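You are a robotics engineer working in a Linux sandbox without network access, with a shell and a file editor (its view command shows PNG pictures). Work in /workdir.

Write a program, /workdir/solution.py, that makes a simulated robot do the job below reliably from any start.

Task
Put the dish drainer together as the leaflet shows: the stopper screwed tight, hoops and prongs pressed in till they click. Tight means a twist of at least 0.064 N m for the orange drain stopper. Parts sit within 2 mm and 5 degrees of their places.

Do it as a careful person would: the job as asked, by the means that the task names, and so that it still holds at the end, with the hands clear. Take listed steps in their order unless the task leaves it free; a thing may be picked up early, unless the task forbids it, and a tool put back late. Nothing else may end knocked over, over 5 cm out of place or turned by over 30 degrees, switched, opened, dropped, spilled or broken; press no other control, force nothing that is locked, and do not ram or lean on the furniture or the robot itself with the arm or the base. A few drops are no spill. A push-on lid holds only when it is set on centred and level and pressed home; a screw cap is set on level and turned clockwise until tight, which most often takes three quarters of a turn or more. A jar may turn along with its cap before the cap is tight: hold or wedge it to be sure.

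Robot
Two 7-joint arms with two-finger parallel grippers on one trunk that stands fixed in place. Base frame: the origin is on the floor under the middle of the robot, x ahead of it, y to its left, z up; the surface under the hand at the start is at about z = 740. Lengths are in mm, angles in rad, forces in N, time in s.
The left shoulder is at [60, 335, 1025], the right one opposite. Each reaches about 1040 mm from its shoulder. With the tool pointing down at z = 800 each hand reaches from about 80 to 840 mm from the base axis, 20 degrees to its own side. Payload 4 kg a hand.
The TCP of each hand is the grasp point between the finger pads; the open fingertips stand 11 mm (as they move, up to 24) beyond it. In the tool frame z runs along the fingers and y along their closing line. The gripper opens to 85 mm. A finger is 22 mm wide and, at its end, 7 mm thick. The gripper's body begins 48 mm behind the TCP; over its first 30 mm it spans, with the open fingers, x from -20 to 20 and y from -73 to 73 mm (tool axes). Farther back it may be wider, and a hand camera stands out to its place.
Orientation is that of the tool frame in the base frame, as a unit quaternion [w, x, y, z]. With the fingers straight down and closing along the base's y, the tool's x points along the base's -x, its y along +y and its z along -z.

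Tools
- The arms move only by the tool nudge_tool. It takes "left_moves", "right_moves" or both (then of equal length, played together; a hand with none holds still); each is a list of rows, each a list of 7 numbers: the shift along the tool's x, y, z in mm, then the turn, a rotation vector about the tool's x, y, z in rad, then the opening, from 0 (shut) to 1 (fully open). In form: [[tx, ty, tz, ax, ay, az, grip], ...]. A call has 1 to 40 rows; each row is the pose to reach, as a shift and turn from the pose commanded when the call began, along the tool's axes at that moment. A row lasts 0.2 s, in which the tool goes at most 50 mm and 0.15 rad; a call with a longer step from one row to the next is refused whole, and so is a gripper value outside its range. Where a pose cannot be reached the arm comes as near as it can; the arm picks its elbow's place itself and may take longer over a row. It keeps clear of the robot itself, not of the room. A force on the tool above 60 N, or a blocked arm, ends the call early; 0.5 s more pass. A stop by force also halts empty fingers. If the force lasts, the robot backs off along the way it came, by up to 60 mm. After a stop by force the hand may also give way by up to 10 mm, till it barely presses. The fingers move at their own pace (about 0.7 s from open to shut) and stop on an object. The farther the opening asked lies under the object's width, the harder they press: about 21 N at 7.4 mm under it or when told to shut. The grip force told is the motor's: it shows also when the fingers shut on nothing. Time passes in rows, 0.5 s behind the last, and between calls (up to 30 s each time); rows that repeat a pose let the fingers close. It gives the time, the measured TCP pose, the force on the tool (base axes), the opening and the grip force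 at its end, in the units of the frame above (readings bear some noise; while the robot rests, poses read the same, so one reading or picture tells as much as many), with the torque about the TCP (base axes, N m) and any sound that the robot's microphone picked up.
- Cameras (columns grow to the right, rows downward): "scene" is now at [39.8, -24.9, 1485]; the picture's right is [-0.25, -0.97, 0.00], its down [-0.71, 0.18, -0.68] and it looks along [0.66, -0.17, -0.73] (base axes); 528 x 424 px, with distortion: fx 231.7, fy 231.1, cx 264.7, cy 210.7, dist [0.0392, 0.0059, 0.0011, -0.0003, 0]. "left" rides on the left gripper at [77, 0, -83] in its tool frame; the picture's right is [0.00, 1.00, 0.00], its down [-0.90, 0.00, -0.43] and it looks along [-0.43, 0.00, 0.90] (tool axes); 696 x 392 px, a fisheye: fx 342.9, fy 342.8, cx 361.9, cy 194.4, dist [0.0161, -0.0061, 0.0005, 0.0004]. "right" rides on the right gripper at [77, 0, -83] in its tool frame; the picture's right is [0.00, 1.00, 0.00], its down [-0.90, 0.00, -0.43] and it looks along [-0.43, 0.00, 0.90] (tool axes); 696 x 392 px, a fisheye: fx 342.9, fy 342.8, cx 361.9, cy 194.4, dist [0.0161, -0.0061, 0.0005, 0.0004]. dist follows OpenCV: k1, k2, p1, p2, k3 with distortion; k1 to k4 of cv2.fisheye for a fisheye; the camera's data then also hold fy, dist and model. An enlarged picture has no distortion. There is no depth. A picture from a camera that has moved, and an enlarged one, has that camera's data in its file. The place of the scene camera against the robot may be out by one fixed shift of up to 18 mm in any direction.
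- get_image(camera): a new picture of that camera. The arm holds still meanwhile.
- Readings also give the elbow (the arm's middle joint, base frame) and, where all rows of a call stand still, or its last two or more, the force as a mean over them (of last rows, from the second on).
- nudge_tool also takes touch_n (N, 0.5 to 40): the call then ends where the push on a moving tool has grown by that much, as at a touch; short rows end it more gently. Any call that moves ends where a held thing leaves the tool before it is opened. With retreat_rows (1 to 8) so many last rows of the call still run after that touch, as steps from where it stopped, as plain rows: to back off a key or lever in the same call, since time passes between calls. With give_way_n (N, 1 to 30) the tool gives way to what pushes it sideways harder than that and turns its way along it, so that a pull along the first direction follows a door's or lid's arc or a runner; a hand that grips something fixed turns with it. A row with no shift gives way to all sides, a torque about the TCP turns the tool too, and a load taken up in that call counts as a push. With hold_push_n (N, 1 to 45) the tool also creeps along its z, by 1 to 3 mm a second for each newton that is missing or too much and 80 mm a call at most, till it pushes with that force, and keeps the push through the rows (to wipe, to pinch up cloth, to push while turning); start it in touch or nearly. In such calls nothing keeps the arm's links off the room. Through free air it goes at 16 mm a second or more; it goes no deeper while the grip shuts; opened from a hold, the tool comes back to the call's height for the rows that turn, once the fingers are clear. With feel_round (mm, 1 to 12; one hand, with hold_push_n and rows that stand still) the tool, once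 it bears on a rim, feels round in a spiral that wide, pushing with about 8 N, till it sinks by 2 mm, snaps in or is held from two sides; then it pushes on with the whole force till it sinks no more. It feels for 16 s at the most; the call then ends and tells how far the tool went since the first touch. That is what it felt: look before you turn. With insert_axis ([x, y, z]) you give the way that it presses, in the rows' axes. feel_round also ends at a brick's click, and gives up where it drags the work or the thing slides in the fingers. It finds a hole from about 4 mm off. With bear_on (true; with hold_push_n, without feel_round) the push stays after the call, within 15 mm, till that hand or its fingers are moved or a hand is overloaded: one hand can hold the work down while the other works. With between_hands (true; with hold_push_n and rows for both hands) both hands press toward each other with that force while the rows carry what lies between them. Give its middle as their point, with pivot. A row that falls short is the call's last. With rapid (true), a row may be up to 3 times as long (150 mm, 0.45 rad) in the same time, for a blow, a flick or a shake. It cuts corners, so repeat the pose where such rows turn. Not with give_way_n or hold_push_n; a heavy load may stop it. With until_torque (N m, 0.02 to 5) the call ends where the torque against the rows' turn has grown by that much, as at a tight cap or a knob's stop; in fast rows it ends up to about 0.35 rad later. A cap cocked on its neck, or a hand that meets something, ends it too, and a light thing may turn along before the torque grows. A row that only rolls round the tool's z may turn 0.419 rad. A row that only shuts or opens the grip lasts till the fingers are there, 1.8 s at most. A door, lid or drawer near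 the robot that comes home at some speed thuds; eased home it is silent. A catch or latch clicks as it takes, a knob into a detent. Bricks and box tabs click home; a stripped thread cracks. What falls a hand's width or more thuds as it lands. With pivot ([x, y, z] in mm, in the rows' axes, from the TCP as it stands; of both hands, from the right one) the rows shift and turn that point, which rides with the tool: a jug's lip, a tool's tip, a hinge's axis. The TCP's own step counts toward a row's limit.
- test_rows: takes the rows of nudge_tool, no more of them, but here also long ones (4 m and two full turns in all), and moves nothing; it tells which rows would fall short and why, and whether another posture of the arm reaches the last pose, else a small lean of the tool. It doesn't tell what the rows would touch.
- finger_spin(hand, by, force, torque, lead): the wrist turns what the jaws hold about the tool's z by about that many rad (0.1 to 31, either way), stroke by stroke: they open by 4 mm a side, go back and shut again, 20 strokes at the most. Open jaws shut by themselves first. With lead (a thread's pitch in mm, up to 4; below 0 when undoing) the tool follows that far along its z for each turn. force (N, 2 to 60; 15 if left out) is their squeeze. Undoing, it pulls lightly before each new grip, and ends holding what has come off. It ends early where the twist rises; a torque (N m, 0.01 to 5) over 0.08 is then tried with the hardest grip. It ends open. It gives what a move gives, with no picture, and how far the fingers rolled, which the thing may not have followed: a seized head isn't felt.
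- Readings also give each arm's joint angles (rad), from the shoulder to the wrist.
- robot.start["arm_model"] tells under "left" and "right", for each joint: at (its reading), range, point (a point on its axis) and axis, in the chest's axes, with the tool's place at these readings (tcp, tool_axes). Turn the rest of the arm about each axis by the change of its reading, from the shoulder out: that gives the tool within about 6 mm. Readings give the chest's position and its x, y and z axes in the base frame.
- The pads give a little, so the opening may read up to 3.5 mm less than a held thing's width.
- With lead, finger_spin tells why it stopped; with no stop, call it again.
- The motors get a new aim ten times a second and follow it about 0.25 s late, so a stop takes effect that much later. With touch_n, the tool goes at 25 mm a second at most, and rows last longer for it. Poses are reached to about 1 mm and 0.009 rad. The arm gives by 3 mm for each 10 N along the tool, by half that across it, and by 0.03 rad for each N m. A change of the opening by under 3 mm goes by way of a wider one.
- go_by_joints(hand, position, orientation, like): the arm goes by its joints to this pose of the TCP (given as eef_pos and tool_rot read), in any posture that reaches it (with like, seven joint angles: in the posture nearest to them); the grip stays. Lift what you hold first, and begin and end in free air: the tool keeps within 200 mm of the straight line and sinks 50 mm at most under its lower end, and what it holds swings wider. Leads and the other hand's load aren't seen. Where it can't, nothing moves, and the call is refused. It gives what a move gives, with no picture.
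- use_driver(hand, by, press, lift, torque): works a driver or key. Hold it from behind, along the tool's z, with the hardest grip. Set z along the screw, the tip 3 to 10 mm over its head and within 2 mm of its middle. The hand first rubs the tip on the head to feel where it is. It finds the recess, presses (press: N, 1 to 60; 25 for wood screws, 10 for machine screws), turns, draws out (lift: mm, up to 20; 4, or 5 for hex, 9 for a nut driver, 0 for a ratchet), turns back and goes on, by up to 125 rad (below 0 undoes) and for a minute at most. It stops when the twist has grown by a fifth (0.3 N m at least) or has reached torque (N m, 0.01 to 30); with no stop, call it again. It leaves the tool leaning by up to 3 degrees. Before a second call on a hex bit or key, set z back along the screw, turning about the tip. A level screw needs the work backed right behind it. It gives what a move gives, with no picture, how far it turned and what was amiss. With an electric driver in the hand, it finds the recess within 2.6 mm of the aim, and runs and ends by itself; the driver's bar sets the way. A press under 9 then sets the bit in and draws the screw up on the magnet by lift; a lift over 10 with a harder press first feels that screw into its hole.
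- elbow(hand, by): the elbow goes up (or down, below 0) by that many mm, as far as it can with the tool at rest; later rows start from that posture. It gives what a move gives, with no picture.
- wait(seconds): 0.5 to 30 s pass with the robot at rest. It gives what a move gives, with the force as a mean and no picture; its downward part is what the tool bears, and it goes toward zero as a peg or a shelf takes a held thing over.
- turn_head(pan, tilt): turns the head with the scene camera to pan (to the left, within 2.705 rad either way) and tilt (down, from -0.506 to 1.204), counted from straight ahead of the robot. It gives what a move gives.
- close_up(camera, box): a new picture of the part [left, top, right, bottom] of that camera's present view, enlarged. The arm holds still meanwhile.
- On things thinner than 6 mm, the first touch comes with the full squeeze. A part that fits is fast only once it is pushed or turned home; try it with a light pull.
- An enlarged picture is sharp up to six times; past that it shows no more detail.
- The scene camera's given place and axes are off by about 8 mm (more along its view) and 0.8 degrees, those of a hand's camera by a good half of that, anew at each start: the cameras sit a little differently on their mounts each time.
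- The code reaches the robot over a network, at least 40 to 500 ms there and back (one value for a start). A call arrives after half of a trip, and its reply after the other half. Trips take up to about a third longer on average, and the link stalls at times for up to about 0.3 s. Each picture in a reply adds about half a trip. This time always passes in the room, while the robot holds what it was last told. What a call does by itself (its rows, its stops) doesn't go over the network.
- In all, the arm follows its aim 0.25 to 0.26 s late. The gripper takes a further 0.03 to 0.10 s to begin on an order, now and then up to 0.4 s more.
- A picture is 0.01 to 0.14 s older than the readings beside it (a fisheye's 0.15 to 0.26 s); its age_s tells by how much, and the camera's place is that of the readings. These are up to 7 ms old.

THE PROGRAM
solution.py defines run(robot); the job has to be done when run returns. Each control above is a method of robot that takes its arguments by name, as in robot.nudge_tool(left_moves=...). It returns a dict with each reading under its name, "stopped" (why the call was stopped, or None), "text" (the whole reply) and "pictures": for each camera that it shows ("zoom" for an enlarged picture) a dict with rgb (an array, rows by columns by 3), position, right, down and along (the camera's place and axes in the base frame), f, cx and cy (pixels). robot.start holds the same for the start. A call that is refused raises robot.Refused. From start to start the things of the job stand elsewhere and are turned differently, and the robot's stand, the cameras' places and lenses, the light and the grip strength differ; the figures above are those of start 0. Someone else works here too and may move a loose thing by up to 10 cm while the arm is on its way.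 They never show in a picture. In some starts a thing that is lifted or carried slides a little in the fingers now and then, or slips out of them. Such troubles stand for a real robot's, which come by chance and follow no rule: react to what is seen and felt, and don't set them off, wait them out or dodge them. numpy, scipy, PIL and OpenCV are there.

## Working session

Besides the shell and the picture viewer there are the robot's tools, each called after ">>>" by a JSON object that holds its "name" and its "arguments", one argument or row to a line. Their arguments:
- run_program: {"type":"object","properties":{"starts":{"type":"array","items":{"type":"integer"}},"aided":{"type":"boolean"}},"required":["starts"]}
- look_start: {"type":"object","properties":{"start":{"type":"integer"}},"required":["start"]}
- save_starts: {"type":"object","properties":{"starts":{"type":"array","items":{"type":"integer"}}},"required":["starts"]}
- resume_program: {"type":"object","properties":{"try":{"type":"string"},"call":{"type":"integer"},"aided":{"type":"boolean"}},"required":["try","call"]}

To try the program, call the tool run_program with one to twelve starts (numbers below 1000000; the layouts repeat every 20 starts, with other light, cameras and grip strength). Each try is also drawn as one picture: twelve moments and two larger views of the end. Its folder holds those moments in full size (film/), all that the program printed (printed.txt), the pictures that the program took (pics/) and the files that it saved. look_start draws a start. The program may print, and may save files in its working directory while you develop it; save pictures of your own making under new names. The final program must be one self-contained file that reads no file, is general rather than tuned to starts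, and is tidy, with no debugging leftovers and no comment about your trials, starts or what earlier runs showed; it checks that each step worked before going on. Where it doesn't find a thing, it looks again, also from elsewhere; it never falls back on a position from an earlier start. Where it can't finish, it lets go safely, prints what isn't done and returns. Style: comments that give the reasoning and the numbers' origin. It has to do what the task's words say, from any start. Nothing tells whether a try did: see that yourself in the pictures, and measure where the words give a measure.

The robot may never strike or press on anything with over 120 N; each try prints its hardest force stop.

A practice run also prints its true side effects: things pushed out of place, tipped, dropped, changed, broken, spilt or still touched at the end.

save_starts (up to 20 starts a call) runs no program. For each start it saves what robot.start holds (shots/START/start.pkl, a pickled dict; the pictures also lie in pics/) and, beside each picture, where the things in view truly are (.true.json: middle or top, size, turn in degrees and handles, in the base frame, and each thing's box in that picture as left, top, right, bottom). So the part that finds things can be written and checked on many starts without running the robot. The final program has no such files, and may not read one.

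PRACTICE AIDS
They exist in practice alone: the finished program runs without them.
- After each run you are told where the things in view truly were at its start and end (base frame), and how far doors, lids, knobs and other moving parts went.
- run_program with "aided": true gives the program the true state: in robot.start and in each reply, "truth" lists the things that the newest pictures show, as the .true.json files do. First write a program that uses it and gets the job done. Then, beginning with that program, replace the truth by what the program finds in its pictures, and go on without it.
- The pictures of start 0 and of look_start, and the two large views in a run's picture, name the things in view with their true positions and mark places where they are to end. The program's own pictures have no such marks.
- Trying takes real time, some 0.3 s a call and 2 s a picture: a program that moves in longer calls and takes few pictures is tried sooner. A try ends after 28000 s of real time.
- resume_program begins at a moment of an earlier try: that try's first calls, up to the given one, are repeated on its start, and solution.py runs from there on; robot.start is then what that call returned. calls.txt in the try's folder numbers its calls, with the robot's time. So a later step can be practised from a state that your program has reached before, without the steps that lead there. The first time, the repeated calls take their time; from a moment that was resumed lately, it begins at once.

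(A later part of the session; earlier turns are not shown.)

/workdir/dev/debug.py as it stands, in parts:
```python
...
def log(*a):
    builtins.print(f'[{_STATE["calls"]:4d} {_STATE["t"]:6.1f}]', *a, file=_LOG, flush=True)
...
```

```bash
cd /workdir; grep -n "MOVED" runs/020_start88/log.txt; awk '/MOVED hoop/{f=1} f' runs/020_start88/log.txt | head -75 | cut -c1-260
```

```text
63:[  73  112.8] MOVED stopper [22. 76.  0.]
156:[ 168  348.9] MOVED prong [-29. -72.   0.]
272:[ 276  513.8] MOVED base [-20. -33.   0.]
393:[ 370  651.6] MOVED hoop [24. 46.  0.]
[ 370  651.6] MOVED hoop [24. 46.  0.]
[ 370  651.6] == take hoop
[ 370  651.6] plan hoop [454.2, 65.1, 791.6] tilt 0.0 yaw -3.8 to_place 0.1s grasp [-2.6, 0.0, 89.6] tilt 15 cost 0.13 pick 0.08 gap 24
[ 371  655.8]      nudge 15  R [457.6, 64.4, 893.9] tilt 15.1 yaw 176.1 F [-0.6, 0.1, -0.5] gap 24.4 q [0.7, 0.9, 0.1, 1.1, -0.3, 1.4, -0.7]  
[ 373  656.9]   fit hoop pics [373] q 0.58 moved 5.8 [451.9, 59.9, 791.7] tilt 0.0 yaw 176.0  | err [18.9, -1.1, 0.7] true tilt 0 yaw -94.0
[ 374  659.7]      nudge 3 {'touch_n': 8} R [455.3, 60.2, 851.9] tilt 15.1 yaw 176.0 F [0.7, 0.2, -0.5] gap 24.4 q [0.7, 0.9, 0.1, 1.1, -0.3, 1.3, -0.6]  
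[ 375  661.9]      nudge 7 {'touch_n': 4} R [455.3, 59.7, 838.9] tilt 15.1 yaw 176.0 F [-0.7, 0.0, 0.2] gap 24.4 q [0.7, 0.9, 0.1, 1.1, -0.3, 1.3, -0.6]  
[ 376  663.5]      nudge 2  R [455.3, 59.7, 839.0] tilt 15.1 yaw 176.0 F [0.1, 0.5, 1.3] gap 8.4 q [0.7, 0.9, 0.1, 1.1, -0.3, 1.3, -0.6]  
[ 376  663.5] == deliver hoop
[ 377  666.2]      nudge 10  R [456.1, 58.1, 958.9] tilt 15.1 yaw 176.0 F [0.0, 0.5, 0.4] gap 7.9 q [0.7, 0.8, 0.1, 1.0, -0.3, 1.6, -0.7]  
[ 377  666.2] == insert hoop
[ 378  670.0]      nudge 16  R [362.8, -277.9, 956.9] tilt 14.8 yaw -109.5 F [0.7, -0.4, -0.5] gap 7.9 q [0.3, 0.2, -0.0, 1.9, 0.2, 1.1, 0.8]  
[ 381  671.1]   fit hoop pics [380, 381] q 0.41 moved 1.4 [361.1, -279.8, 909.5] tilt 0.6 yaw -111.2  | err [6.1, 19.2, 1.5] true tilt 0 yaw -20.0
[ 381  671.1]   fit hoop pics [380, 381] q 0.66 moved 13.0 [356.9, -291.6, 905.9] tilt 0.5 yaw -110.2  | err [1.9, 7.4, -2.1] true tilt 0 yaw -20.0
[ 381  671.1]   fit hoop pics [380, 381] q 0.43 moved 2.0 [360.9, -280.5, 908.2] tilt 0.5 yaw -111.1  | err [5.9, 18.5, 0.2] true tilt 0 yaw -20.0
[ 381  671.1]   fit hoop pics [380, 381] q 0.35 moved 3.0 [364.4, -271.2, 904.5] tilt 0.3 yaw -109.3  | err [9.4, 27.8, -3.5] true tilt 0 yaw -20.0
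[ 381  671.1]   fit hoop pics [380, 381] q 0.45 moved 1.9 [362.1, -275.6, 901.3] tilt 1.3 yaw -110.4  | err [7.1, 23.4, -6.7] true tilt 0 yaw -20.0
[ 381  671.1]   fit hoop pics [380, 381] q 0.52 moved 1.8 [359.8, -283.3, 900.3] tilt 0.5 yaw -110.6  | err [4.8, 15.7, -7.7] true tilt 0 yaw -20.0
[ 381  671.1]   fit hoop pics [380, 381] q 0.62 moved 2.3 [357.7, -289.3, 904.9] tilt 0.6 yaw -110.2  | err [2.7, 9.7, -3.1] true tilt 0 yaw -20.0
[ 381  671.1]   fit hoop pics [380, 381] q 0.75 moved 3.1 [357.3, -291.0, 912.0] tilt 0.3 yaw -109.9  | err [2.3, 8.0, 4.0] true tilt 0 yaw -20.0
[ 381  671.1]   fit hoop pics [380, 381] q 0.58 moved 3.2 [359.2, -286.0, 914.8] tilt 0.4 yaw -110.0  | err [4.2, 13.0, 6.8] true tilt 0 yaw -20.0
[ 381  671.1]   fit hoop pics [380, 381] q 0.45 moved 2.0 [361.3, -279.5, 917.7] tilt 0.4 yaw -109.1  | err [6.3, 19.5, 9.7] true tilt 0 yaw -20.0
[ 381  671.1]   fit hoop pics [380, 381] q 0.39 moved 2.2 [363.7, -274.3, 914.0] tilt 0.6 yaw -108.9  | err [8.7, 24.7, 6.0] true tilt 0 yaw -20.0
[ 381  671.1]   HELD hoop true-gripped [-18.9, 0.6, 6.6] true-est [-7.9, 0.7, -0.1] tilt true 0 gripped 0.3 est 0.5
[ 381  671.1]   fit base pics [380, 381] q 0.98 moved 0.4 [465.1, -280.2, 752.2] tilt 0.0 yaw -19.7  | err [0.1, -0.2, 1.2] true tilt 0 yaw -19.0
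[ 382  676.8]      nudge 5 {'touch_n': 8} R [366.1, -265.7, 865.5] tilt 14.9 yaw -108.7 F [1.1, -1.4, -0.2] gap 7.9 q [0.4, 0.4, 0.0, 2.1, 0.3, 0.8, 0.7]  
[ 385  677.9]   fit hoop pics [384, 385] q 0.48 moved 1.6 [364.4, -268.3, 818.3] tilt 0.2 yaw -110.3  | err [5.4, 18.7, 1.3] true tilt 0 yaw -19.0
[ 385  677.9]   fit hoop pics [384, 385] q 0.55 moved 7.6 [364.1, -270.2, 825.6] tilt 0.2 yaw -109.7  | err [5.1, 16.8, 8.6] true tilt 0 yaw -19.0
[ 385  677.9]   fit hoop pics [384, 385] q 0.64 moved 1.1 [359.9, -280.8, 814.6] tilt 0.5 yaw -109.5  | err [0.9, 6.2, -2.4] true tilt 0 yaw -19.0
[ 385  677.9]   fit hoop pics [384, 385] q 0.45 moved 2.6 [366.6, -261.8, 815.4] tilt 0.2 yaw -110.4  | err [7.6, 25.2, -1.6] true tilt 0 yaw -19.0
[ 385  677.9]   fit hoop pics [384, 385] q 0.57 moved 3.1 [365.1, -266.1, 808.9] tilt 0.4 yaw -109.4  | err [6.1, 20.9, -8.1] true tilt 0 yaw -19.0
[ 385  677.9]   fit hoop pics [384, 385] q 0.56 moved 0.8 [363.9, -270.7, 809.7] tilt 0.5 yaw -109.7  | err [4.9, 16.3, -7.3] true tilt 0 yaw -19.0
[ 385  677.9]   fit hoop pics [384, 385] q 0.55 moved 1.3 [362.3, -275.3, 812.9] tilt 0.5 yaw -109.7  | err [3.3, 11.7, -4.1] true tilt 0 yaw -19.0
[ 385  677.9]   fit hoop pics [384, 385] q 0.73 moved 1.5 [361.8, -277.6, 821.7] tilt 0.4 yaw -109.2  | err [2.8, 9.4, 4.7] true tilt 0 yaw -19.0
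[ 385  677.9]   fit hoop pics [384, 385] q 0.63 moved 2.8 [363.1, -274.0, 823.8] tilt 0.7 yaw -109.2  | err [4.1, 13.0, 6.8] true tilt 0 yaw -19.0
[ 385  677.9]   fit hoop pics [384, 385] q 0.58 moved 3.1 [364.5, -269.0, 826.3] tilt 0.1 yaw -109.5  | err [5.5, 18.0, 9.3] true tilt 0 yaw -19.0
[ 385  677.9]   fit hoop pics [384, 385] q 0.48 moved 5.1 [365.2, -264.9, 821.6] tilt 0.6 yaw -110.2  | err [6.2, 22.1, 4.6] true tilt 0 yaw -19.0
[ 385  677.9]   HELD hoop true-gripped [-18.4, 0.7, 6.2] true-est [-8.3, 0.4, 7.1] tilt true 0 gripped 0.4 est 0.4
[ 385  677.9]   fit base pics [384, 385] q 0.96 moved 0.6 [465.1, -280.4, 752.4] tilt 0.1 yaw -19.8  | err [0.1, -0.4, 1.4] true tilt 0 yaw -19.0
[ 386  680.3]      nudge 2 {'touch_n': 8} R [364.8, -267.6, 857.5] tilt 15.4 yaw -109.2 F [0.5, -0.1, 0.0] gap 7.9 q [0.4, 0.4, 0.0, 2.1, 0.3, 0.8, 0.7]  
[ 389  681.4]   fit hoop pics [388, 389] q 0.53 moved 1.3 [362.6, -270.7, 810.5] tilt 0.4 yaw -110.8  | err [5.6, 18.3, 0.5] true tilt 0 yaw -19.0
[ 389  681.4]   fit hoop pics [388, 389] q 0.54 moved 7.6 [362.4, -272.5, 817.6] tilt 0.2 yaw -110.1  | err [5.4, 16.5, 7.6] true tilt 0 yaw -19.0
[ 389  681.4]   fit hoop pics [388, 389] q 0.77 moved 1.5 [359.2, -280.4, 813.5] tilt 0.8 yaw -109.7  | err [2.2, 8.6, 3.5] true tilt 0 yaw -19.0
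[ 389  681.4]   fit hoop pics [388, 389] q 0.49 moved 3.4 [366.1, -261.8, 805.2] tilt 0.2 yaw -111.2  | err [9.1, 27.2, -4.8] true tilt 0 yaw -19.0
[ 389  681.4]   fit hoop pics [388, 389] q 0.54 moved 2.8 [363.9, -267.6, 801.0] tilt 0.5 yaw -110.6  | err [6.9, 21.4, -9.0] true tilt 0 yaw -19.0
[ 389  681.4]   fit hoop pics [388, 389] q 0.52 moved 2.1 [362.6, -272.1, 802.3] tilt 0.7 yaw -110.6  | err [5.6, 16.9, -7.7] true tilt 0 yaw -19.0
[ 389  681.4]   fit hoop pics [388, 389] q 0.56 moved 1.7 [360.7, -276.8, 805.2] tilt 0.1 yaw -110.2  | err [3.7, 12.2, -4.8] true tilt 0 yaw -19.0
[ 389  681.4]   fit hoop pics [388, 389] q 0.80 moved 1.9 [359.5, -279.3, 814.0] tilt 0.9 yaw -109.7  | err [2.5, 9.7, 4.0] true tilt 0 yaw -19.0
[ 389  681.4]   fit hoop pics [388, 389] q 0.67 moved 3.2 [360.5, -275.9, 815.8] tilt 1.3 yaw -109.6  | err [3.5, 13.1, 5.8] true tilt 0 yaw -19.0
[ 389  681.4]   fit hoop pics [388, 389] q 0.46 moved 3.8 [362.9, -271.3, 818.0] tilt 0.8 yaw -109.1  | err [5.9, 17.7, 8.0] true tilt 0 yaw -19.0
[ 389  681.4]   fit hoop pics [388, 389] q 0.50 moved 4.2 [364.1, -266.3, 815.4] tilt 0.7 yaw -111.2  | err [7.1, 22.7, 5.4] true tilt 0 yaw -19.0
[ 389  681.4]   HELD hoop true-gripped [-18.7, 0.7, 5.6] true-est [-8.5, 0.8, 6.5] tilt true 0 gripped 0.3 est 0.9
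[ 389  681.4]   fit base pics [388, 389] q 0.96 moved 0.3 [464.9, -280.3, 752.3] tilt 0.1 yaw -19.8  | err [-0.1, -0.3, 1.3] true tilt 0 yaw -19.0
[ 390  683.5]      nudge 2 {'touch_n': 8} R [364.4, -268.5, 851.9] tilt 14.7 yaw -109.4 F [0.2, 0.5, 1.0] gap 7.9 q [0.4, 0.4, 0.0, 2.1, 0.3, 0.8, 0.6]  
[ 391  686.9]      nudge 16 {'touch_n': 4} R [364.1, -268.0, 835.3] tilt 14.7 yaw -109.4 F [-0.3, 0.8, 0.6] gap 7.9 q [0.4, 0.5, 0.0, 2.1, 0.3, 0.7, 0.6] stopped in row 14: TOUCH; the commanded pose now lies on the row's line, as far along as the tool got 
[ 391  686.9] == fasten hoop
[ 392  688.9]      nudge 16 {'touch_n': 20} R [365.4, -268.0, 835.2] tilt 14.8 yaw -109.4 F [0.0, -0.5, 0.5] gap 8.2 q [0.4, 0.5, 0.0, 2.1, 0.3, 0.7, 0.6] stopped in row 7: TOUCH; the commanded pose now lies on the row's line, as far along as the tool got 
[ 393  690.4]      nudge 16 {'touch_n': 10} R [364.9, -267.9, 835.3] tilt 14.7 yaw -109.4 F [-0.1, 0.6, 0.6] gap 8.0 q [0.4, 0.5, 0.0, 2.1, 0.3, 0.7, 0.6] stopped in row 4: TOUCH; the commanded pose now lies on the row's line, as far along as the tool got 
[ 393  690.4] PRINT Looking again: the hoop does not go home.
[ 393  690.4] == look_again hoop
[ 394  693.2]      nudge 10  R [363.9, -267.1, 955.1] tilt 14.7 yaw -109.4 F [0.6, -0.5, -0.8] gap 8.0 q [0.4, 0.2, -0.0, 1.9, 0.2, 1.1, 0.7]  
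[ 394  693.2] == find_base hoop
[ 395  694.9]      nudge 5  R [491.1, -253.0, 956.2] tilt 11.8 yaw -130.9 F [0.0, 1.5, 0.3] gap 8.0 q [0.3, 0.5, 0.1, 1.5, 0.1, 1.3, 0.6]  
[ 398  696.0]   fit base pics [397, 398] q 0.86 moved 2.6 [466.3, -279.7, 750.7] tilt 0.0 yaw -19.6  | err [0.3, 0.3, -0.3] true tilt 0 yaw -20.0
[ 398  696.0]   fit base pics [397, 398] q 0.95 moved 2.5 [465.2, -280.0, 752.4] tilt 0.0 yaw -19.8  | err [-0.8, 0.0, 1.4] true tilt 0 yaw -20.0
[ 398  696.0]   fit base pics [397, 398] q 0.08 moved 4.0 [463.3, -280.3, 750.3] tilt 0.0 yaw 160.0  | err [-2.7, -0.3, -0.7] true tilt 0 yaw -20.0
[ 398  696.0] == deliver hoop
[ 398  696.0] == insert hoop
[ 399  698.1]      nudge 5  R [365.1, -267.6, 955.1] tilt 14.8 yaw -109.4 F [-0.5, 0.0, -1.5] gap 8.0 q [0.4, 0.2, -0.0, 1.9, 0.2, 1.1, 0.7]  
[ 402  699.2]   fit hoop pics [401, 402] q 0.40 moved 1.5 [364.2, -269.8, 908.3] tilt 0.5 yaw -110.4  | err [6.2, 18.2, 1.3] true tilt 0 yaw -20.0
[ 402  699.2]   fit hoop pics [401, 402] q 0.64 moved 9.8 [361.7, -277.6, 912.4] tilt 0.8 yaw -109.7  | err [3.7, 10.4, 5.4] true tilt 0 yaw -20.0
[ 402  699.2]   fit hoop pics [401, 402] q 0.73 moved 3.0 [360.0, -281.1, 910.6] tilt 0.1 yaw -109.7  | err [2.0, 6.9, 3.6] true tilt 0 yaw -20.0
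[ 402  699.2]   fit hoop pics [401, 402] q 0.35 moved 3.5 [367.1, -261.3, 903.2] tilt 0.5 yaw -110.3  | err [9.1, 26.7, -3.8] true tilt 0 yaw -20.0
[ 402  699.2]   fit hoop pics [401, 402] q 0.45 moved 2.3 [365.5, -265.9, 899.2] tilt 0.2 yaw -109.2  | err [7.5, 22.1, -7.8] true tilt 0 yaw -20.0
[ 402  699.2]   fit hoop pics [401, 402] q 0.44 moved 2.1 [363.1, -273.5, 898.9] tilt 0.5 yaw -109.7  | err [5.1, 14.5, -8.1] true tilt 0 yaw -20.0
```

```bash
cd /workdir; for d in runs/020_*; do echo $d $(grep -o "rss [0-9]*" $d/log.txt | awk '{print $2}' | tr '\n' ' ' | awk '{print $1,$5,$6,$NF}'); done; for d in runs/019_*; do echo $d $(grep -o "rss [0-9]*" $d/log.txt | tail -1); done; dmesg 2>/dev/null | tail -5; cat /sys/fs/cgroup/memory.events 2>/dev/null; cat /sys/fs/cgroup/memory.max /sys/fs/cgroup/memory.peak 2>/dev/null
```

```text
runs/020_start66 347 400 400 661
runs/020_start67 376 396 396 448
runs/020_start69 341 403 408 638
runs/020_start70 379 436 436 613
runs/020_start81 356 420 420 479
runs/020_start82 338 406 406 465
runs/020_start83 359 406 406 432
runs/020_start84 410 427
runs/020_start85 368 420 420 611
runs/020_start86 355 362
runs/020_start87 381 419 419 453
runs/020_start88 372 394 406 406
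runs/019_start200 rss 497
runs/019_start202 rss 446
runs/019_start206 rss 445
runs/019_start207 rss 638
runs/019_start209 rss 439
runs/019_start210 rss 485
runs/019_start211 rss 416
runs/019_start216 rss 430
```

```bash
cd /workdir; awk '/DROP/{f=1} f' runs/020_start85/log.txt | grep -v "^\[.*\]       \[" | grep -v "stands\|board" | awk '/== take divider/{n++} n>=1 && n<=3' | cut -c1-230 | head -120
```

```text
(no output)
```

```bash
cd /workdir; cat > dev/lg.sh <<'E'
#!/bin/bash
# lg.sh RUN FROM TO [width] : log lines of calls FROM..TO without clutter
awk -v a=$2 -v b=$3 '{c=substr($0,2,4)+0} c>=a && c<=b' /workdir/runs/$1*/log.txt | grep -v "\]       \[\|stands\|\] board" | sed -e 's/ q \[[^]]*\]//' -e "s/; the commanded pose now lies.*//" -e "s/{'touch_n': \([0-9]*\)}/t\1/" -e 's/  */ /g' | cut -c1-${4:-210}
E
chmod +x dev/lg.sh; grep -n "==\|PRINT\|plan " runs/020_start85/log.txt | sed -n '8,60p' | cut -c1-220
```

```text
82:[  93  184.3] == deliver holder
84:[  94  187.0] == insert holder
107:[ 113  213.3] == fasten holder
111:[ 116  218.5] == in_place holder
119:[ 127  239.4] == install divider
120:[ 127  239.4] == take divider
121:[ 127  239.4] == study divider
129:[ 138  258.4] plan divider [332.4, -386.2, 792.8] tilt 0.0 yaw 81.5 to_place 0.1s grasp [-2.6, 0.0, 96.7] tilt 15 cost 0.13 pick 0.73 gap 18.4
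138:[ 147  273.1] == deliver divider
144:[ 152  283.5] PRINT Looking again: the divider has left the fingers.
145:[ 152  283.5] == look_again divider
146:[ 152  283.5] == survey divider
147:[ 152  283.5] == find_base divider
195:[ 216  368.2] == take divider
196:[ 216  368.2] == study divider
206:[ 229  410.5] == drag divider
207:[ 229  410.5] plan drag divider [371.0, -721.1, 741.0] tilt 90.0 yaw -6.9 2.6s ('[374.6, -708.5, 766.7] tilt 3.0 yaw -108.0', [24.0, -14.0, 0.0])
215:[ 236  438.2] == take divider
216:[ 236  438.2] == study divider
222:[ 245  455.6] plan divider [392.3, -732.4, 740.9] tilt 90.0 yaw 173.2 to_place 0.2s None
223:[ 245  455.6] plan divider [392.3, -732.4, 740.9] tilt 90.0 yaw 173.2 vice_stop 0.2s grasp [0.0, 22.8, 52.0] tilt 90 cost 2.70 pick 0.28 gap 57.6
234:[ 255  479.3] == deliver divider
236:[ 256  480.8] PRINT Looking again: the divider has left the fingers.
237:[ 256  480.8] == look_again divider
239:[ 257  483.5] == survey divider
240:[ 257  483.5] == find_base divider
316:[ 373  625.0] == take divider
317:[ 373  625.0] == study divider
323:[ 382  668.5] == drag divider
324:[ 382  668.5] plan drag divider [398.3, -731.8, 740.7] tilt 89.9 yaw -5.7 2.4s ('[405.6, -725.2, 767.0] tilt 7.8 yaw -146.1', [14.0, -24.0, 0.0])
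330:[ 387  689.2] == take divider
331:[ 387  689.2] == study divider
337:[ 396  705.7] plan divider [410.2, -752.0, 741.0] tilt 90.0 yaw 174.1 to_place 0.2s None
338:[ 396  705.7] plan divider [410.2, -752.0, 741.0] tilt 90.0 yaw 174.1 vice_stop 0.2s grasp [0.0, 22.8, 52.0] tilt 90 cost 2.70 pick 0.02 gap 57.6
351:[ 408  733.4] PRINT Looking again: the fingers did not close on the divider.
352:[ 408  733.4] == look_again divider
354:[ 409  736.0] == survey divider
355:[ 409  736.0] == find_base divider
424:[ 518  877.8] == take divider
425:[ 518  877.8] == study divider
432:[ 528  924.4] == drag divider
433:[ 528  924.4] plan drag divider [414.9, -753.1, 741.0] tilt 90.0 yaw -5.8 2.5s ('[419.3, -745.8, 767.6] tilt 10.6 yaw -149.6', [8.0, 13.0, 0.0])
442:[ 536  947.7] == take divider
443:[ 536  947.7] == study divider
449:[ 545  965.4] plan divider [421.6, -741.7, 740.9] tilt 90.0 yaw -5.7 to_place 0.2s None
450:[ 545  965.4] plan divider [421.6, -741.7, 740.9] tilt 90.0 yaw -5.7 vice_stop 0.2s grasp [0.0, 22.8, 52.0] tilt 90 cost 2.70 pick 0.27 gap 57.6
462:[ 556  990.6] == deliver divider
464:[ 557  993.9] PRINT Looking again: the divider has left the fingers.
465:[ 557  993.9] == look_again divider
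467:[ 558  994.9] == survey divider
468:[ 558  994.9] == find_base divider
538:[ 668 1129.3] == take divider
539:[ 668 1129.3] == study divider
```

```bash
cd /workdir; dev/lg.sh 020_start85 229 257; echo; dev/lg.sh 020_start85 396 408;  echo; dev/lg.sh 020_start85 546 557; echo; dev/lg.sh 020_start83 290 384 | grep -v "fit base" | head -70
```

```text
[ 229 410.5] find divider 1 of 1 pics [219, 224, 229] 1.7s rss 422
[ 229 410.5] == drag divider
[ 229 410.5] plan drag divider [371.0, -721.1, 741.0] tilt 90.0 yaw -6.9 2.6s ('[374.6, -708.5, 766.7] tilt 3.0 yaw -108.0', [24.0, -14.0, 0.0])
[ 230 420.1] nudge 22 R [354.9, -715.7, 894.1] tilt 10.0 yaw 171.4 F [0.4, -0.3, -0.1] gap 0.0 
[ 231 423.1] nudge 12 R [375.0, -707.9, 892.2] tilt 2.9 yaw -108.0 F [0.1, 0.2, -0.5] gap 0.0 
[ 232 428.6] nudge 6 t8 R [373.1, -708.9, 778.5] tilt 2.9 yaw -108.0 F [0.2, -1.5, 0.5] gap 0.0 
[ 233 429.6] nudge 2 t8 R [374.2, -709.1, 776.1] tilt 3.0 yaw -108.1 F [0.0, 0.2, -0.1] gap 0.0 
[ 234 431.9] nudge 11 t2 R [373.4, -709.4, 766.7] tilt 2.9 yaw -108.1 F [0.1, -0.3, 0.0] gap 0.0 stopped in row 8: TOUCH
[ 235 435.5] nudge 15 {'hold_push_n': 3} R [397.7, -722.4, 766.7] tilt 2.9 yaw -108.1 F [-0.5, 0.6, 2.8] gap 0.0 
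[ 236 438.2] nudge 10 R [395.1, -721.9, 890.9] tilt 2.9 yaw -108.1 F [1.0, 0.4, -0.8] gap 0.0 
[ 236 438.2] == take divider
[ 236 438.2] == study divider
[ 237 441.4] nudge 13 R [392.1, -669.8, 893.3] tilt 26.0 yaw -110.7 F [0.4, 0.6, -0.2] gap 85.0 
[ 240 446.8] nudge 17 R [420.3, -725.0, 896.7] tilt 23.0 yaw 151.9 F [1.0, -0.6, 0.3] gap 85.0 
[ 243 454.5] nudge 29 R [317.9, -730.1, 894.4] tilt 26.0 yaw 8.5 F [0.6, -0.2, -0.1] gap 85.0 
[ 245 455.6] find divider 1 of 1 pics [239, 242, 245] 1.5s rss 422
[ 245 455.6] plan divider [392.3, -732.4, 740.9] tilt 90.0 yaw 173.2 to_place 0.2s None
[ 245 455.6] plan divider [392.3, -732.4, 740.9] tilt 90.0 yaw 173.2 vice_stop 0.2s grasp [0.0, 22.8, 52.0] tilt 90 cost 2.70 pick 0.28 gap 57.6
[ 246 462.8] nudge 22 R [364.8, -735.3, 891.2] tilt 8.9 yaw 174.1 F [-1.0, -0.3, 0.0] gap 58.1 
[ 247 466.0] nudge 13 R [390.7, -741.0, 892.8] tilt 1.0 yaw -96.9 F [0.5, -0.7, 0.2] gap 58.1 
[ 249 467.1] fit divider pics [249] q 1.00 moved 0.9 [392.2, -732.5, 740.3] tilt 90.0 yaw -6.8 | err [-0.8, 0.5, -0.7] true tilt 90 yaw 173.0
[ 249 467.1] fit divider pics [239, 242, 245, 249] q 0.97 moved 0.3 [392.2, -732.4, 741.0] tilt 90.0 yaw -6.8 | err [-0.8, 0.6, -0.0] true tilt 90 yaw 173.0
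[ 250 472.6] nudge 6 t8 R [391.3, -741.0, 781.3] tilt 0.8 yaw -96.9 F [-0.6, 0.2, -0.1] gap 58.1 
[ 252 473.8] fit divider pics [252] q 1.00 moved 1.0 [392.7, -732.8, 740.5] tilt 90.0 yaw -6.8 | err [-0.3, 0.2, -0.5] true tilt 90 yaw 173.0
[ 252 473.8] fit divider pics [239, 242, 245, 249, 252] q 0.90 moved 0.1 [392.3, -732.5, 740.9] tilt 90.1 yaw -6.9 | err [-0.7, 0.5, -0.1] true tilt 90 yaw 173.0
[ 253 475.2] nudge 2 t8 R [392.7, -740.9, 775.4] tilt 0.4 yaw -96.9 F [-1.5, 0.2, -0.6] gap 58.1 
[ 254 477.6] nudge 9 t4 R [392.7, -741.6, 759.2] tilt 0.2 yaw -96.9 F [-0.2, -0.3, 1.9] gap 58.1 
[ 255 479.3] nudge 2 R [393.6, -742.1, 762.5] tilt 0.4 yaw -96.6 F [-0.1, 0.2, 8.7] gap 41.7 
[ 255 479.3] == deliver divider
[ 256 480.8] nudge 10 R [392.8, -741.0, 775.5] tilt 0.4 yaw -96.6 F [-0.1, -1.2, 1.3] gap 0.0 stopped in row 5: the held thing left the tool 
[ 256 480.8] PRINT Looking again: the divider has left the fingers.
[ 256 480.8] == look_again divider
[ 257 483.5] nudge 10 R [393.3, -742.7, 890.9] tilt 0.4 yaw -96.6 F [0.1, 0.2, -0.1] gap 0.0 
[ 257 483.5] == survey divider
[ 257 483.5] == find_base divider

[ 396 705.7] find divider 1 of 1 pics [390, 393, 396] 1.7s rss 585
[ 396 705.7] plan divider [410.2, -752.0, 741.0] tilt 90.0 yaw 174.1 to_place 0.2s None
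[ 396 705.7] plan divider [410.2, -752.0, 741.0] tilt 90.0 yaw 174.1 vice_stop 0.2s grasp [0.0, 22.8, 52.0] tilt 90 cost 2.70 pick 0.02 gap 57.6
[ 397 713.1] nudge 22 R [385.1, -752.9, 892.8] tilt 9.9 yaw 170.2 F [-0.1, -0.5, -0.1] gap 58.4 
[ 398 716.5] nudge 14 R [408.8, -759.8, 892.2] tilt 0.2 yaw -95.9 F [0.3, -0.5, 1.2] gap 58.4 
[ 400 717.7] fit divider pics [400] q 1.00 moved 1.0 [410.5, -752.1, 740.4] tilt 90.3 yaw -5.8 | err [-0.5, -0.1, -0.6] true tilt 90 yaw 174.0
[ 400 717.7] fit divider pics [390, 393, 396, 400] q 0.96 moved 0.5 [410.5, -752.0, 741.0] tilt 90.1 yaw -5.8 | err [-0.5, 0.0, 0.0] true tilt 90 yaw 174.0
[ 401 723.2] nudge 6 t8 R [411.3, -761.8, 781.7] tilt 0.9 yaw -95.7 F [0.3, -0.5, -0.4] gap 58.4 
[ 403 724.3] fit divider pics [403] q 1.00 moved 1.1 [410.8, -752.3, 740.3] tilt 90.2 yaw -5.8 | err [-0.2, -0.3, -0.7] true tilt 90 yaw 174.0
[ 403 724.3] fit divider pics [390, 393, 396, 400, 403] q 0.91 moved 0.7 [410.6, -752.0, 740.7] tilt 90.4 yaw -5.8 | err [-0.4, -0.0, -0.3] true tilt 90 yaw 174.0
[ 404 725.7] nudge 2 t8 R [409.8, -758.9, 775.1] tilt 0.1 yaw -95.7 F [-0.1, 0.5, -0.4] gap 58.4 
[ 405 726.7] nudge 2 t8 R [409.7, -760.7, 775.5] tilt 0.7 yaw -95.7 F [0.3, 0.3, 0.2] gap 58.4 
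[ 406 729.2] nudge 9 t4 R [410.6, -760.5, 759.3] tilt 0.2 yaw -95.6 F [0.3, -0.3, 1.2] gap 58.4 
[ 407 731.1] nudge 2 R [410.7, -762.1, 766.2] tilt 0.5 yaw -95.8 F [-0.8, 0.6, 12.9] gap 0.0 
[ 408 733.4] nudge 2 R [410.4, -761.4, 765.6] tilt 0.5 yaw -95.8 F [0.8, 0.7, 0.3] gap 57.9 
[ 408 733.4] PRINT Looking again: the fingers did not close on the divider.
[ 408 733.4] == look_again divider

[ 546 972.8] nudge 22 R [398.7, -754.0, 893.7] tilt 9.8 yaw 169.7 F [-0.8, 0.9, 0.2] gap 58.2 
[ 547 976.2] nudge 14 R [421.5, -749.9, 891.2] tilt 0.5 yaw -95.7 F [0.0, 0.3, 0.0] gap 58.2 
[ 549 977.3] fit divider pics [549] q 1.00 moved 0.9 [421.6, -741.9, 740.3] tilt 90.2 yaw -5.6 | err [-0.4, 0.1, -0.7] true tilt 90 yaw 174.0
[ 549 977.3] fit divider pics [539, 542, 545, 549] q 0.97 moved 0.1 [421.6, -741.7, 740.9] tilt 90.1 yaw -5.7 | err [-0.4, 0.3, -0.1] true tilt 90 yaw 174.0
[ 550 982.9] nudge 6 t8 R [419.8, -748.7, 782.5] tilt 0.5 yaw -95.8 F [-0.5, 0.2, -0.7] gap 58.2 
[ 552 984.0] fit divider pics [552] q 1.00 moved 0.9 [421.8, -741.8, 740.5] tilt 89.8 yaw -5.7 | err [-0.2, 0.2, -0.5] true tilt 90 yaw 174.0
[ 552 984.0] fit divider pics [539, 542, 545, 549, 552] q 0.99 moved 0.2 [421.7, -741.7, 740.9] tilt 90.1 yaw -5.7 | err [-0.3, 0.3, -0.1] true tilt 90 yaw 174.0
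[ 553 985.4] nudge 2 t8 R [421.9, -751.9, 774.9] tilt 0.3 yaw -95.8 F [0.4, -0.5, 0.1] gap 58.2 
[ 554 986.4] nudge 2 t8 R [421.9, -750.5, 774.9] tilt 0.3 yaw -95.3 F [1.1, 0.3, 0.2] gap 58.2 
[ 555 989.0] nudge 8 t4 R [420.3, -749.5, 759.1] tilt 0.2 yaw -95.7 F [0.3, 0.3, 1.2] gap 58.2 stopped in row 8: TOUCH
[ 556 990.6] nudge 2 R [420.8, -750.3, 762.4] tilt 0.3 yaw -95.7 F [-1.4, 1.1, 5.2] gap 41.9 
[ 556 990.6] == deliver divider
[ 557 993.9] nudge 10 R [422.7, -749.6, 888.0] tilt 0.2 yaw -95.7 F [-0.3, -0.6, -0.1] gap 0.0 stopped in row 10: the held thing left the tool ['heard: thud']
[ 557 993.9] PRINT Looking again: the divider has left the fingers.
[ 557 993.9] == look_again divider

[ 290 544.1] nudge 2 R [348.8, -115.3, 1017.7] tilt 11.8 yaw -6.9 F [-0.9, -0.4, 0.0] gap 84.8 
[ 293 548.3] nudge 9 R [268.4, 129.3, 1022.9] tilt 8.3 yaw 30.7 F [0.1, 0.0, -0.4] gap 84.8 
[ 294 549.9] elbow 0 {'hand': 'right', 'by': 200} R [269.0, 129.3, 1023.1] tilt 8.3 yaw 30.7 F [-0.2, 0.0, -0.3] gap 84.8 
[ 295 551.1] nudge 2 R [270.1, 127.7, 1020.5] tilt 8.3 yaw 30.7 F [0.0, -0.1, 0.4] gap 84.8 
[ 298 557.7] nudge 21 R [396.6, -551.6, 1009.7] tilt 14.3 yaw -73.0 F [0.1, 1.0, 0.4] gap 84.8 
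[ 300 559.0] find stopper 1 of 1 pics [292, 297, 300] 7.3s rss 432
[ 300 559.0] find divider 1 of 1 pics [292, 297, 300] 5.6s rss 432
[ 300 559.0] == take divider
[ 300 559.0] == study divider
[ 301 582.0] nudge 10 R [527.8, -495.0, 897.8] tilt 25.6 yaw -84.1 F [-0.2, -0.7, 1.2] gap 84.8 
[ 304 588.8] nudge 22 R [562.1, -547.1, 906.6] tilt 14.8 yaw 155.7 F [0.1, 0.0, -0.3] gap 84.8 
[ 305 590.3] elbow 0 {'hand': 'right', 'by': 200} R [562.1, -546.9, 906.7] tilt 14.9 yaw 155.8 F [-0.1, -0.6, -0.8] gap 84.8 
[ 306 591.5] nudge 2 R [561.2, -546.7, 904.1] tilt 15.3 yaw 155.9 F [0.5, 0.4, -0.1] gap 84.8 
[ 309 598.5] nudge 23 R [488.7, -557.5, 901.2] tilt 21.9 yaw 35.3 F [0.4, 0.1, 0.3] gap 84.8 
[ 310 600.2] elbow 0 {'hand': 'right', 'by': 200} R [488.7, -557.5, 901.2] tilt 21.9 yaw 35.4 F [0.5, 0.2, 0.5] gap 84.8 
[ 311 601.4] nudge 2 R [490.2, -555.3, 900.1] tilt 21.9 yaw 35.4 F [0.3, 0.5, 0.2] gap 84.8 
[ 313 602.6] find divider 1 of 1 pics [303, 308, 313] 1.5s rss 432
[ 313 602.6] plan divider [533.5, -549.1, 748.6] tilt 83.4 yaw 144.8 to_place 0.2s None
[ 313 602.6] plan divider [533.5, -549.1, 748.6] tilt 83.4 yaw 144.8 vice_stop 0.2s grasp [0.0, 22.8, 52.0] tilt 90 cost 2.70 pick 0.66 gap 57.6
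[ 314 606.9] nudge 6 R [538.3, -546.1, 893.3] tilt 8.0 yaw 54.7 F [-0.2, 0.3, 0.7] gap 58.5 
[ 315 608.3] elbow 0 {'hand': 'right', 'by': 200} R [538.1, -546.5, 893.7] tilt 8.1 yaw 54.5 F [0.0, -0.2, 0.4] gap 58.5 
[ 316 609.5] nudge 2 R [537.3, -545.2, 893.6] tilt 8.1 yaw 54.7 F [0.4, -1.0, -0.3] gap 58.5 
[ 318 610.7] fit divider pics [318] q 1.00 moved 0.7 [533.7, -549.3, 748.3] tilt 83.6 yaw 144.9 | err [0.7, 0.7, 0.3] true tilt 83 yaw 145.0
[ 318 610.7] fit divider pics [303, 308, 313, 318] q 0.91 moved 0.9 [533.7, -549.3, 748.2] tilt 83.5 yaw 145.0 | err [0.7, 0.7, 0.2] true tilt 83 yaw 145.0
[ 319 616.0] nudge 5 t8 R [538.4, -547.1, 795.8] tilt 9.3 yaw 54.6 F [-0.7, 0.0, 1.0] gap 58.5 
[ 321 617.3] fit divider pics [321] q 0.98 moved 0.6 [534.2, -549.1, 748.4] tilt 83.5 yaw 144.9 | err [1.2, 0.9, 0.4] true tilt 83 yaw 145.0
[ 321 617.3] fit divider pics [303, 308, 313, 318, 321] q 0.92 moved 0.3 [533.8, -549.3, 748.1] tilt 83.4 yaw 145.1 | err [0.8, 0.7, 0.1] true tilt 83 yaw 145.0
[ 322 619.4] nudge 2 t8 R [538.2, -547.2, 784.6] tilt 9.0 yaw 54.8 F [0.6, -0.3, 0.2] gap 58.5 
[ 323 622.0] nudge 9 t4 R [537.0, -546.3, 765.7] tilt 9.1 yaw 54.7 F [0.1, 0.4, 2.1] gap 58.5 
[ 324 623.5] nudge 2 R [537.3, -547.1, 769.0] tilt 9.4 yaw 54.7 F [-1.7, 1.4, 8.2] gap 41.5 
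[ 324 623.5] == deliver divider
[ 325 626.3] nudge 10 R [535.8, -546.5, 890.2] tilt 9.4 yaw 54.8 F [0.9, -0.7, 0.0] gap 41.5 
[ 325 626.3] == hand_over divider
[ 326 627.5] nudge 2 R [536.2, -546.4, 894.6] tilt 9.3 yaw 54.8 F [0.8, -0.3, -0.1] gap 41.5 
[ 327 633.3] nudge 25 R [401.5, -16.9, 1007.4] tilt 90.0 yaw 90.0 F [0.2, 0.1, -0.1] gap 41.5 
[ 330 634.5] fit divider pics [329, 330] q 0.75 moved 1.8 [402.3, 1.5, 1000.1] tilt 0.5 yaw -179.9 | err [1.3, -1.5, 0.1] true tilt 1 yaw 180.0
[ 330 634.5] fit divider pics [329, 330] q 0.85 moved 3.8 [402.4, 3.5, 1000.9] tilt 0.4 yaw 180.0 | err [1.4, 0.5, 0.9] true tilt 1 yaw 180.0
[ 330 634.5] HELD divider true-gripped [0.5, 0.9, 3.1] true-est [0.9, 1.4, -0.5] tilt true 1 gripped 0.2 est 0.4
[ 331 636.6] nudge 2 t8 R [398.5, -21.2, 1005.0] tilt 89.8 yaw 90.5 F [0.0, 0.3, 1.1] gap 41.5 
[ 332 642.4] nudge 25 L [398.4, 107.4, 973.2] tilt 89.9 yaw -90.1 F [-0.6, 0.4, -0.2] gap 72.5 
[ 333 644.0] nudge 4 L [399.3, 57.2, 972.0] tilt 89.9 yaw -90.1 F [-0.3, 0.0, 0.1] gap 72.5 
[ 334 646.9] nudge 3 t8 L [400.6, 7.1, 972.4] tilt 89.9 yaw -89.7 F [0.4, 0.2, -0.4] gap 72.5 
[ 335 649.0] nudge 2 L [399.8, 7.4, 972.5] tilt 89.9 yaw -89.9 F [-3.1, 0.2, -1.0] gap 41.3 
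[ 336 650.3] nudge 2 R [398.8, -20.4, 1005.0] tilt 89.9 yaw 89.9 F [-0.3, 0.3, 0.0] gap 57.6 
[ 337 651.7] nudge 3 R [398.9, -91.8, 1006.1] tilt 89.7 yaw 90.7 F [0.3, -0.4, 0.3] gap 57.6 
[ 337 651.7] == take_from_vice divider
[ 338 654.7] nudge 11 R [399.5, -93.9, 1175.0] tilt 89.7 yaw 90.8 F [0.1, -1.1, 1.0] gap 85.3 
[ 339 659.0] nudge 18 R [418.4, -81.5, 1143.3] tilt 34.8 yaw 86.9 F [0.8, 0.0, 0.5] gap 85.3 
[ 342 663.5] nudge 10 R [444.0, -51.1, 1153.7] tilt 28.0 yaw 144.6 F [0.7, -0.5, -0.2] gap 85.3 
[ 343 664.9] elbow 0 {'hand': 'right', 'by': 200} R [443.9, -51.4, 1153.9] tilt 28.1 yaw 144.5 F [0.8, 0.5, 0.0] gap 85.3 
[ 344 666.1] nudge 2 R [444.9, -51.6, 1153.7] tilt 28.1 yaw 144.5 F [-0.1, -0.6, -1.3] gap 85.3 
[ 346 667.3] fit divider pics [341, 346] q 0.81 moved 3.4 [401.8, -1.8, 997.3] tilt 1.1 yaw 179.6 | err [0.8, -0.8, -0.7] true tilt 0 yaw 179.0
[ 346 667.3] plan divider [401.8, -1.8, 997.3] tilt 1.1 yaw 179.6 to_place 0.0s grasp [0.0, 0.0, 97.0] tilt 0 cost 0.00 pick 0.01 gap 18.4
[ 347 670.2] nudge 8 R [402.0, -3.2, 1099.6] tilt 1.2 yaw 179.4 F [-0.3, 0.7, 0.2] gap 18.6 
[ 348 671.9] elbow 0 {'hand': 'right', 'by': 200} R [402.0, -3.1, 1099.8] tilt 1.3 yaw 179.4 F [-0.3, -0.7, 1.3] gap 18.6 
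[ 349 673.0] nudge 2 R [401.2, -3.0, 1099.0] tilt 1.3 yaw 179.8 F [-0.5, -0.4, 0.3] gap 18.6 
[ 351 674.3] fit divider pics [351] q 0.86 moved 3.4 [400.6, -0.2, 997.4] tilt 0.5 yaw 178.6 | err [-0.4, 0.8, -0.6] true tilt 0 yaw 179.0
[ 351 674.3] fit divider pics [341, 346, 351] q 0.67 moved 2.6 [401.6, -0.7, 997.8] tilt 0.7 yaw 179.4 | err [0.6, 0.3, -0.2] true tilt 0 yaw 179.0
[ 352 677.1] nudge 3 t8 R [402.3, -1.7, 1062.2] tilt 0.9 yaw 179.5 F [-0.2, -0.9, -0.2] gap 18.6 
[ 353 678.3] nudge 2 t8 R [400.5, -0.4, 1063.3] tilt 0.3 yaw 179.0 F [0.2, 0.2, -0.9] gap 18.6 
[ 354 680.3] nudge 6 t4 R [399.7, -0.5, 1050.8] tilt 1.0 yaw 179.5 F [-0.3, 0.7, 0.5] gap 18.6 
[ 355 681.8] nudge 2 R [399.7, -0.5, 1051.0] tilt 1.0 yaw 179.5 F [0.3, -0.6, 0.7] gap 2.1 
[ 356 683.4] nudge 2 L [400.5, 7.5, 972.3] tilt 90.0 yaw -89.8 F [-0.2, -0.2, 0.2] gap 71.8 
[ 357 685.4] nudge 6 L [401.7, 88.6, 973.1] tilt 90.0 yaw -89.8 F [0.2, -0.1, -0.3] gap 71.8 
[ 358 691.4] nudge 26 L [365.6, 591.0, 1119.5] tilt 0.4 yaw 179.9 F [-0.8, 0.6, -0.1] gap 71.8 
[ 358 691.4] == deliver divider
[ 358 691.4] == insert divider
[ 359 695.1] nudge 15 R [433.1, -62.2, 965.4] tilt 0.3 yaw -93.3 F [-0.1, -0.6, -1.2] gap 2.1 
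[ 362 696.4] fit divider pics [361, 362] q 0.89 moved 0.5 [433.2, -60.8, 913.0] tilt 0.0 yaw -93.2 | err [0.2, 1.2, 1.0] true tilt 0 yaw -93.0
[ 362 696.4] fit divider pics [361, 362] q 0.86 moved 1.9 [433.2, -60.8, 914.7] tilt 0.0 yaw -93.2 | err [0.2, 1.2, 2.7] true tilt 0 yaw -93.0
```

```bash
cd /workdir; grep "== take\|== drag\|== lay\|== put\|== hand\|PRINT\|plan \|DROP" runs/020_start66/log.txt | cut -c1-200 | sed 's/  */ /g' | head -70
```

```text
[ 75 109.8] == take prong
[ 75 109.8] plan prong [392.2, -19.2, 797.8] tilt 0.0 yaw -85.6 to_place 0.0s grasp [0.0, 0.0, 83.9] tilt 0 cost 0.00 pick 0.00 gap 29
[ 84 128.4] DROP prong
[ 86 132.3] PRINT Looking again: the prong has left the fingers.
[ 154 234.5] == take prong
[ 165 287.3] plan prong [501.6, -138.9, 753.7] tilt 91.6 yaw -71.9 to_place 0.7s None
[ 165 287.3] plan prong [501.6, -138.9, 753.7] tilt 91.6 yaw -71.9 vice_stop 0.7s None
[ 165 287.3] plan prong [501.6, -138.9, 753.7] tilt 91.6 yaw -71.9 fish 1.4s None
[ 165 287.3] == drag prong
[ 165 287.3] plan drag prong [501.6, -138.9, 753.7] tilt 91.6 yaw -71.9 1.5s ('[511.0, -146.1, 785.1] tilt 4.3 yaw 147.1', [15.0, 0.0, 0.0])
[ 170 311.3] == take prong
[ 179 331.1] plan prong [506.9, -137.5, 753.6] tilt 91.4 yaw -71.9 to_place 0.6s None
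[ 179 331.1] plan prong [506.9, -137.5, 753.6] tilt 91.4 yaw -71.9 vice_stop 0.7s None
[ 179 331.1] plan prong [506.9, -137.5, 753.6] tilt 91.4 yaw -71.9 fish 1.3s None
[ 179 331.1] == drag prong
[ 179 331.1] plan drag prong [506.9, -137.5, 753.6] tilt 91.4 yaw -71.9 1.4s ('[507.0, -148.3, 785.9] tilt 9.9 yaw 118.0', [28.0, 0.0, 0.0])
[ 187 362.5] == take prong
[ 196 381.1] plan prong [517.8, -135.9, 753.6] tilt 91.6 yaw 107.4 to_place 0.7s None
[ 196 381.1] plan prong [517.8, -135.9, 753.6] tilt 91.6 yaw 107.4 vice_stop 0.6s None
[ 196 381.1] plan prong [517.8, -135.9, 753.6] tilt 91.6 yaw 107.4 fish 1.2s None
[ 196 381.1] PRINT Looking again: no prong is seen where it can be gripped.
[ 302 539.1] == take prong
[ 313 591.1] plan prong [517.8, -135.9, 753.9] tilt 91.6 yaw 127.9 to_place 0.7s None
[ 313 591.1] plan prong [517.8, -135.9, 753.9] tilt 91.6 yaw 127.9 vice_stop 0.6s None
[ 313 591.1] plan prong [517.8, -135.9, 753.9] tilt 91.6 yaw 127.9 fish 1.4s None
[ 313 591.1] == drag prong
[ 313 591.1] plan drag prong [517.8, -135.9, 753.9] tilt 91.6 yaw 127.9 1.8s ('[525.8, -141.5, 784.8] tilt 2.5 yaw -134.9', [28.0, 0.0, 0.0])
[ 319 621.0] == take prong
[ 328 642.7] plan prong [536.1, -134.0, 753.8] tilt 91.5 yaw 106.2 to_place 0.8s None
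[ 328 642.7] plan prong [536.1, -134.0, 753.8] tilt 91.5 yaw 106.2 vice_stop 0.8s None
[ 328 642.7] plan prong [536.1, -134.0, 753.8] tilt 91.5 yaw 106.2 fish 1.2s None
[ 328 642.7] == drag prong
[ 328 642.7] plan drag prong [536.1, -134.0, 753.8] tilt 91.5 yaw 106.2 2.4s ('[535.6, -142.6, 785.3] tilt 4.1 yaw -80.3', [15.0, 0.0, 0.0])
[ 335 685.4] == take prong
[ 344 703.8] plan prong [547.6, -135.4, 754.0] tilt 91.5 yaw 102.3 to_place 0.7s None
[ 344 703.8] plan prong [547.6, -135.4, 754.0] tilt 91.5 yaw 102.3 vice_stop 0.7s grasp [24.9, 0.0, 74.0] tilt 90 cost 2.00 pick 0.85 gap 17.4
[ 354 726.4] PRINT Looking again: the fingers met something over the prong.
[ 453 863.9] == take prong
[ 464 916.5] == drag prong
[ 464 916.5] plan drag prong [547.7, -135.4, 753.9] tilt 91.5 yaw 106.3 2.1s ('[548.0, -138.9, 785.3] tilt 6.7 yaw -171.6', [15.0, 0.0, 0.0])
[ 470 941.2] == take prong
[ 479 962.6] plan prong [553.8, -133.0, 753.9] tilt 91.5 yaw 105.6 to_place 0.6s None
[ 479 962.6] plan prong [553.8, -133.0, 753.9] tilt 91.5 yaw 105.6 vice_stop 0.6s None
[ 479 962.6] plan prong [553.8, -133.0, 753.9] tilt 91.5 yaw 105.6 fish 1.3s None
[ 479 962.6] == drag prong
[ 479 962.6] plan drag prong [553.8, -133.0, 753.9] tilt 91.5 yaw 105.6 2.0s ('[542.4, -140.0, 781.6] tilt 0.8 yaw 178.1', [13.0, 7.0, 0.0])
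[ 485 990.7] == take prong
[ 494 1011.7] plan prong [558.3, -128.2, 754.3] tilt 91.5 yaw 104.9 to_place 0.5s None
[ 494 1011.7] plan prong [558.3, -128.2, 754.3] tilt 91.5 yaw 104.9 vice_stop 0.6s None
[ 494 1011.7] plan prong [558.3, -128.2, 754.3] tilt 91.5 yaw 104.9 fish 0.9s None
[ 494 1011.7] == drag prong
[ 494 1011.7] plan drag prong [558.3, -128.2, 754.3] tilt 91.5 yaw 104.9 1.8s ('[565.0, -129.9, 784.7] tilt 4.3 yaw -44.0', [15.0, 0.0, 0.0])
[ 499 1034.8] == take prong
[ 508 1053.0] plan prong [561.8, -131.1, 754.2] tilt 91.4 yaw -89.7 to_place 0.6s None
[ 508 1053.0] plan prong [561.8, -131.1, 754.2] tilt 91.4 yaw -89.7 vice_stop 0.6s None
[ 508 1053.0] plan prong [561.8, -131.1, 754.2] tilt 91.4 yaw -89.7 fish 1.4s None
[ 508 1053.0] == drag prong
[ 508 1053.0] plan drag prong [561.8, -131.1, 754.2] tilt 91.4 yaw -89.7 2.2s ('[564.1, -141.3, 785.8] tilt 7.8 yaw -76.1', [-15.0, 0.0, 0.0])
[ 514 1090.7] == take prong
[ 523 1109.2] plan prong [553.0, -126.2, 753.9] tilt 91.4 yaw 105.4 to_place 0.6s None
[ 523 1109.2] plan prong [553.0, -126.2, 753.9] tilt 91.4 yaw 105.4 vice_stop 0.6s None
[ 523 1109.2] plan prong [553.0, -126.2, 753.9] tilt 91.4 yaw 105.4 fish 1.3s None
[ 523 1109.2] PRINT Looking again: no prong is seen where it can be gripped.
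[ 629 1259.4] == take prong
[ 640 1312.2] plan prong [552.9, -126.4, 753.6] tilt 91.4 yaw -150.0 to_place 0.6s None
[ 640 1312.2] plan prong [552.9, -126.4, 753.6] tilt 91.4 yaw -150.0 vice_stop 0.6s None
[ 640 1312.2] plan prong [552.9, -126.4, 753.6] tilt 91.4 yaw -150.0 fish 1.2s None
[ 640 1312.2] == drag prong
[ 640 1312.2] plan drag prong [552.9, -126.4, 753.6] tilt 91.4 yaw -150.0 1.8s ('[543.3, -137.4, 781.5] tilt 3.9 yaw -152.6', [15.0, 0.0, 0.0])
[ 645 1338.0] == take prong
```

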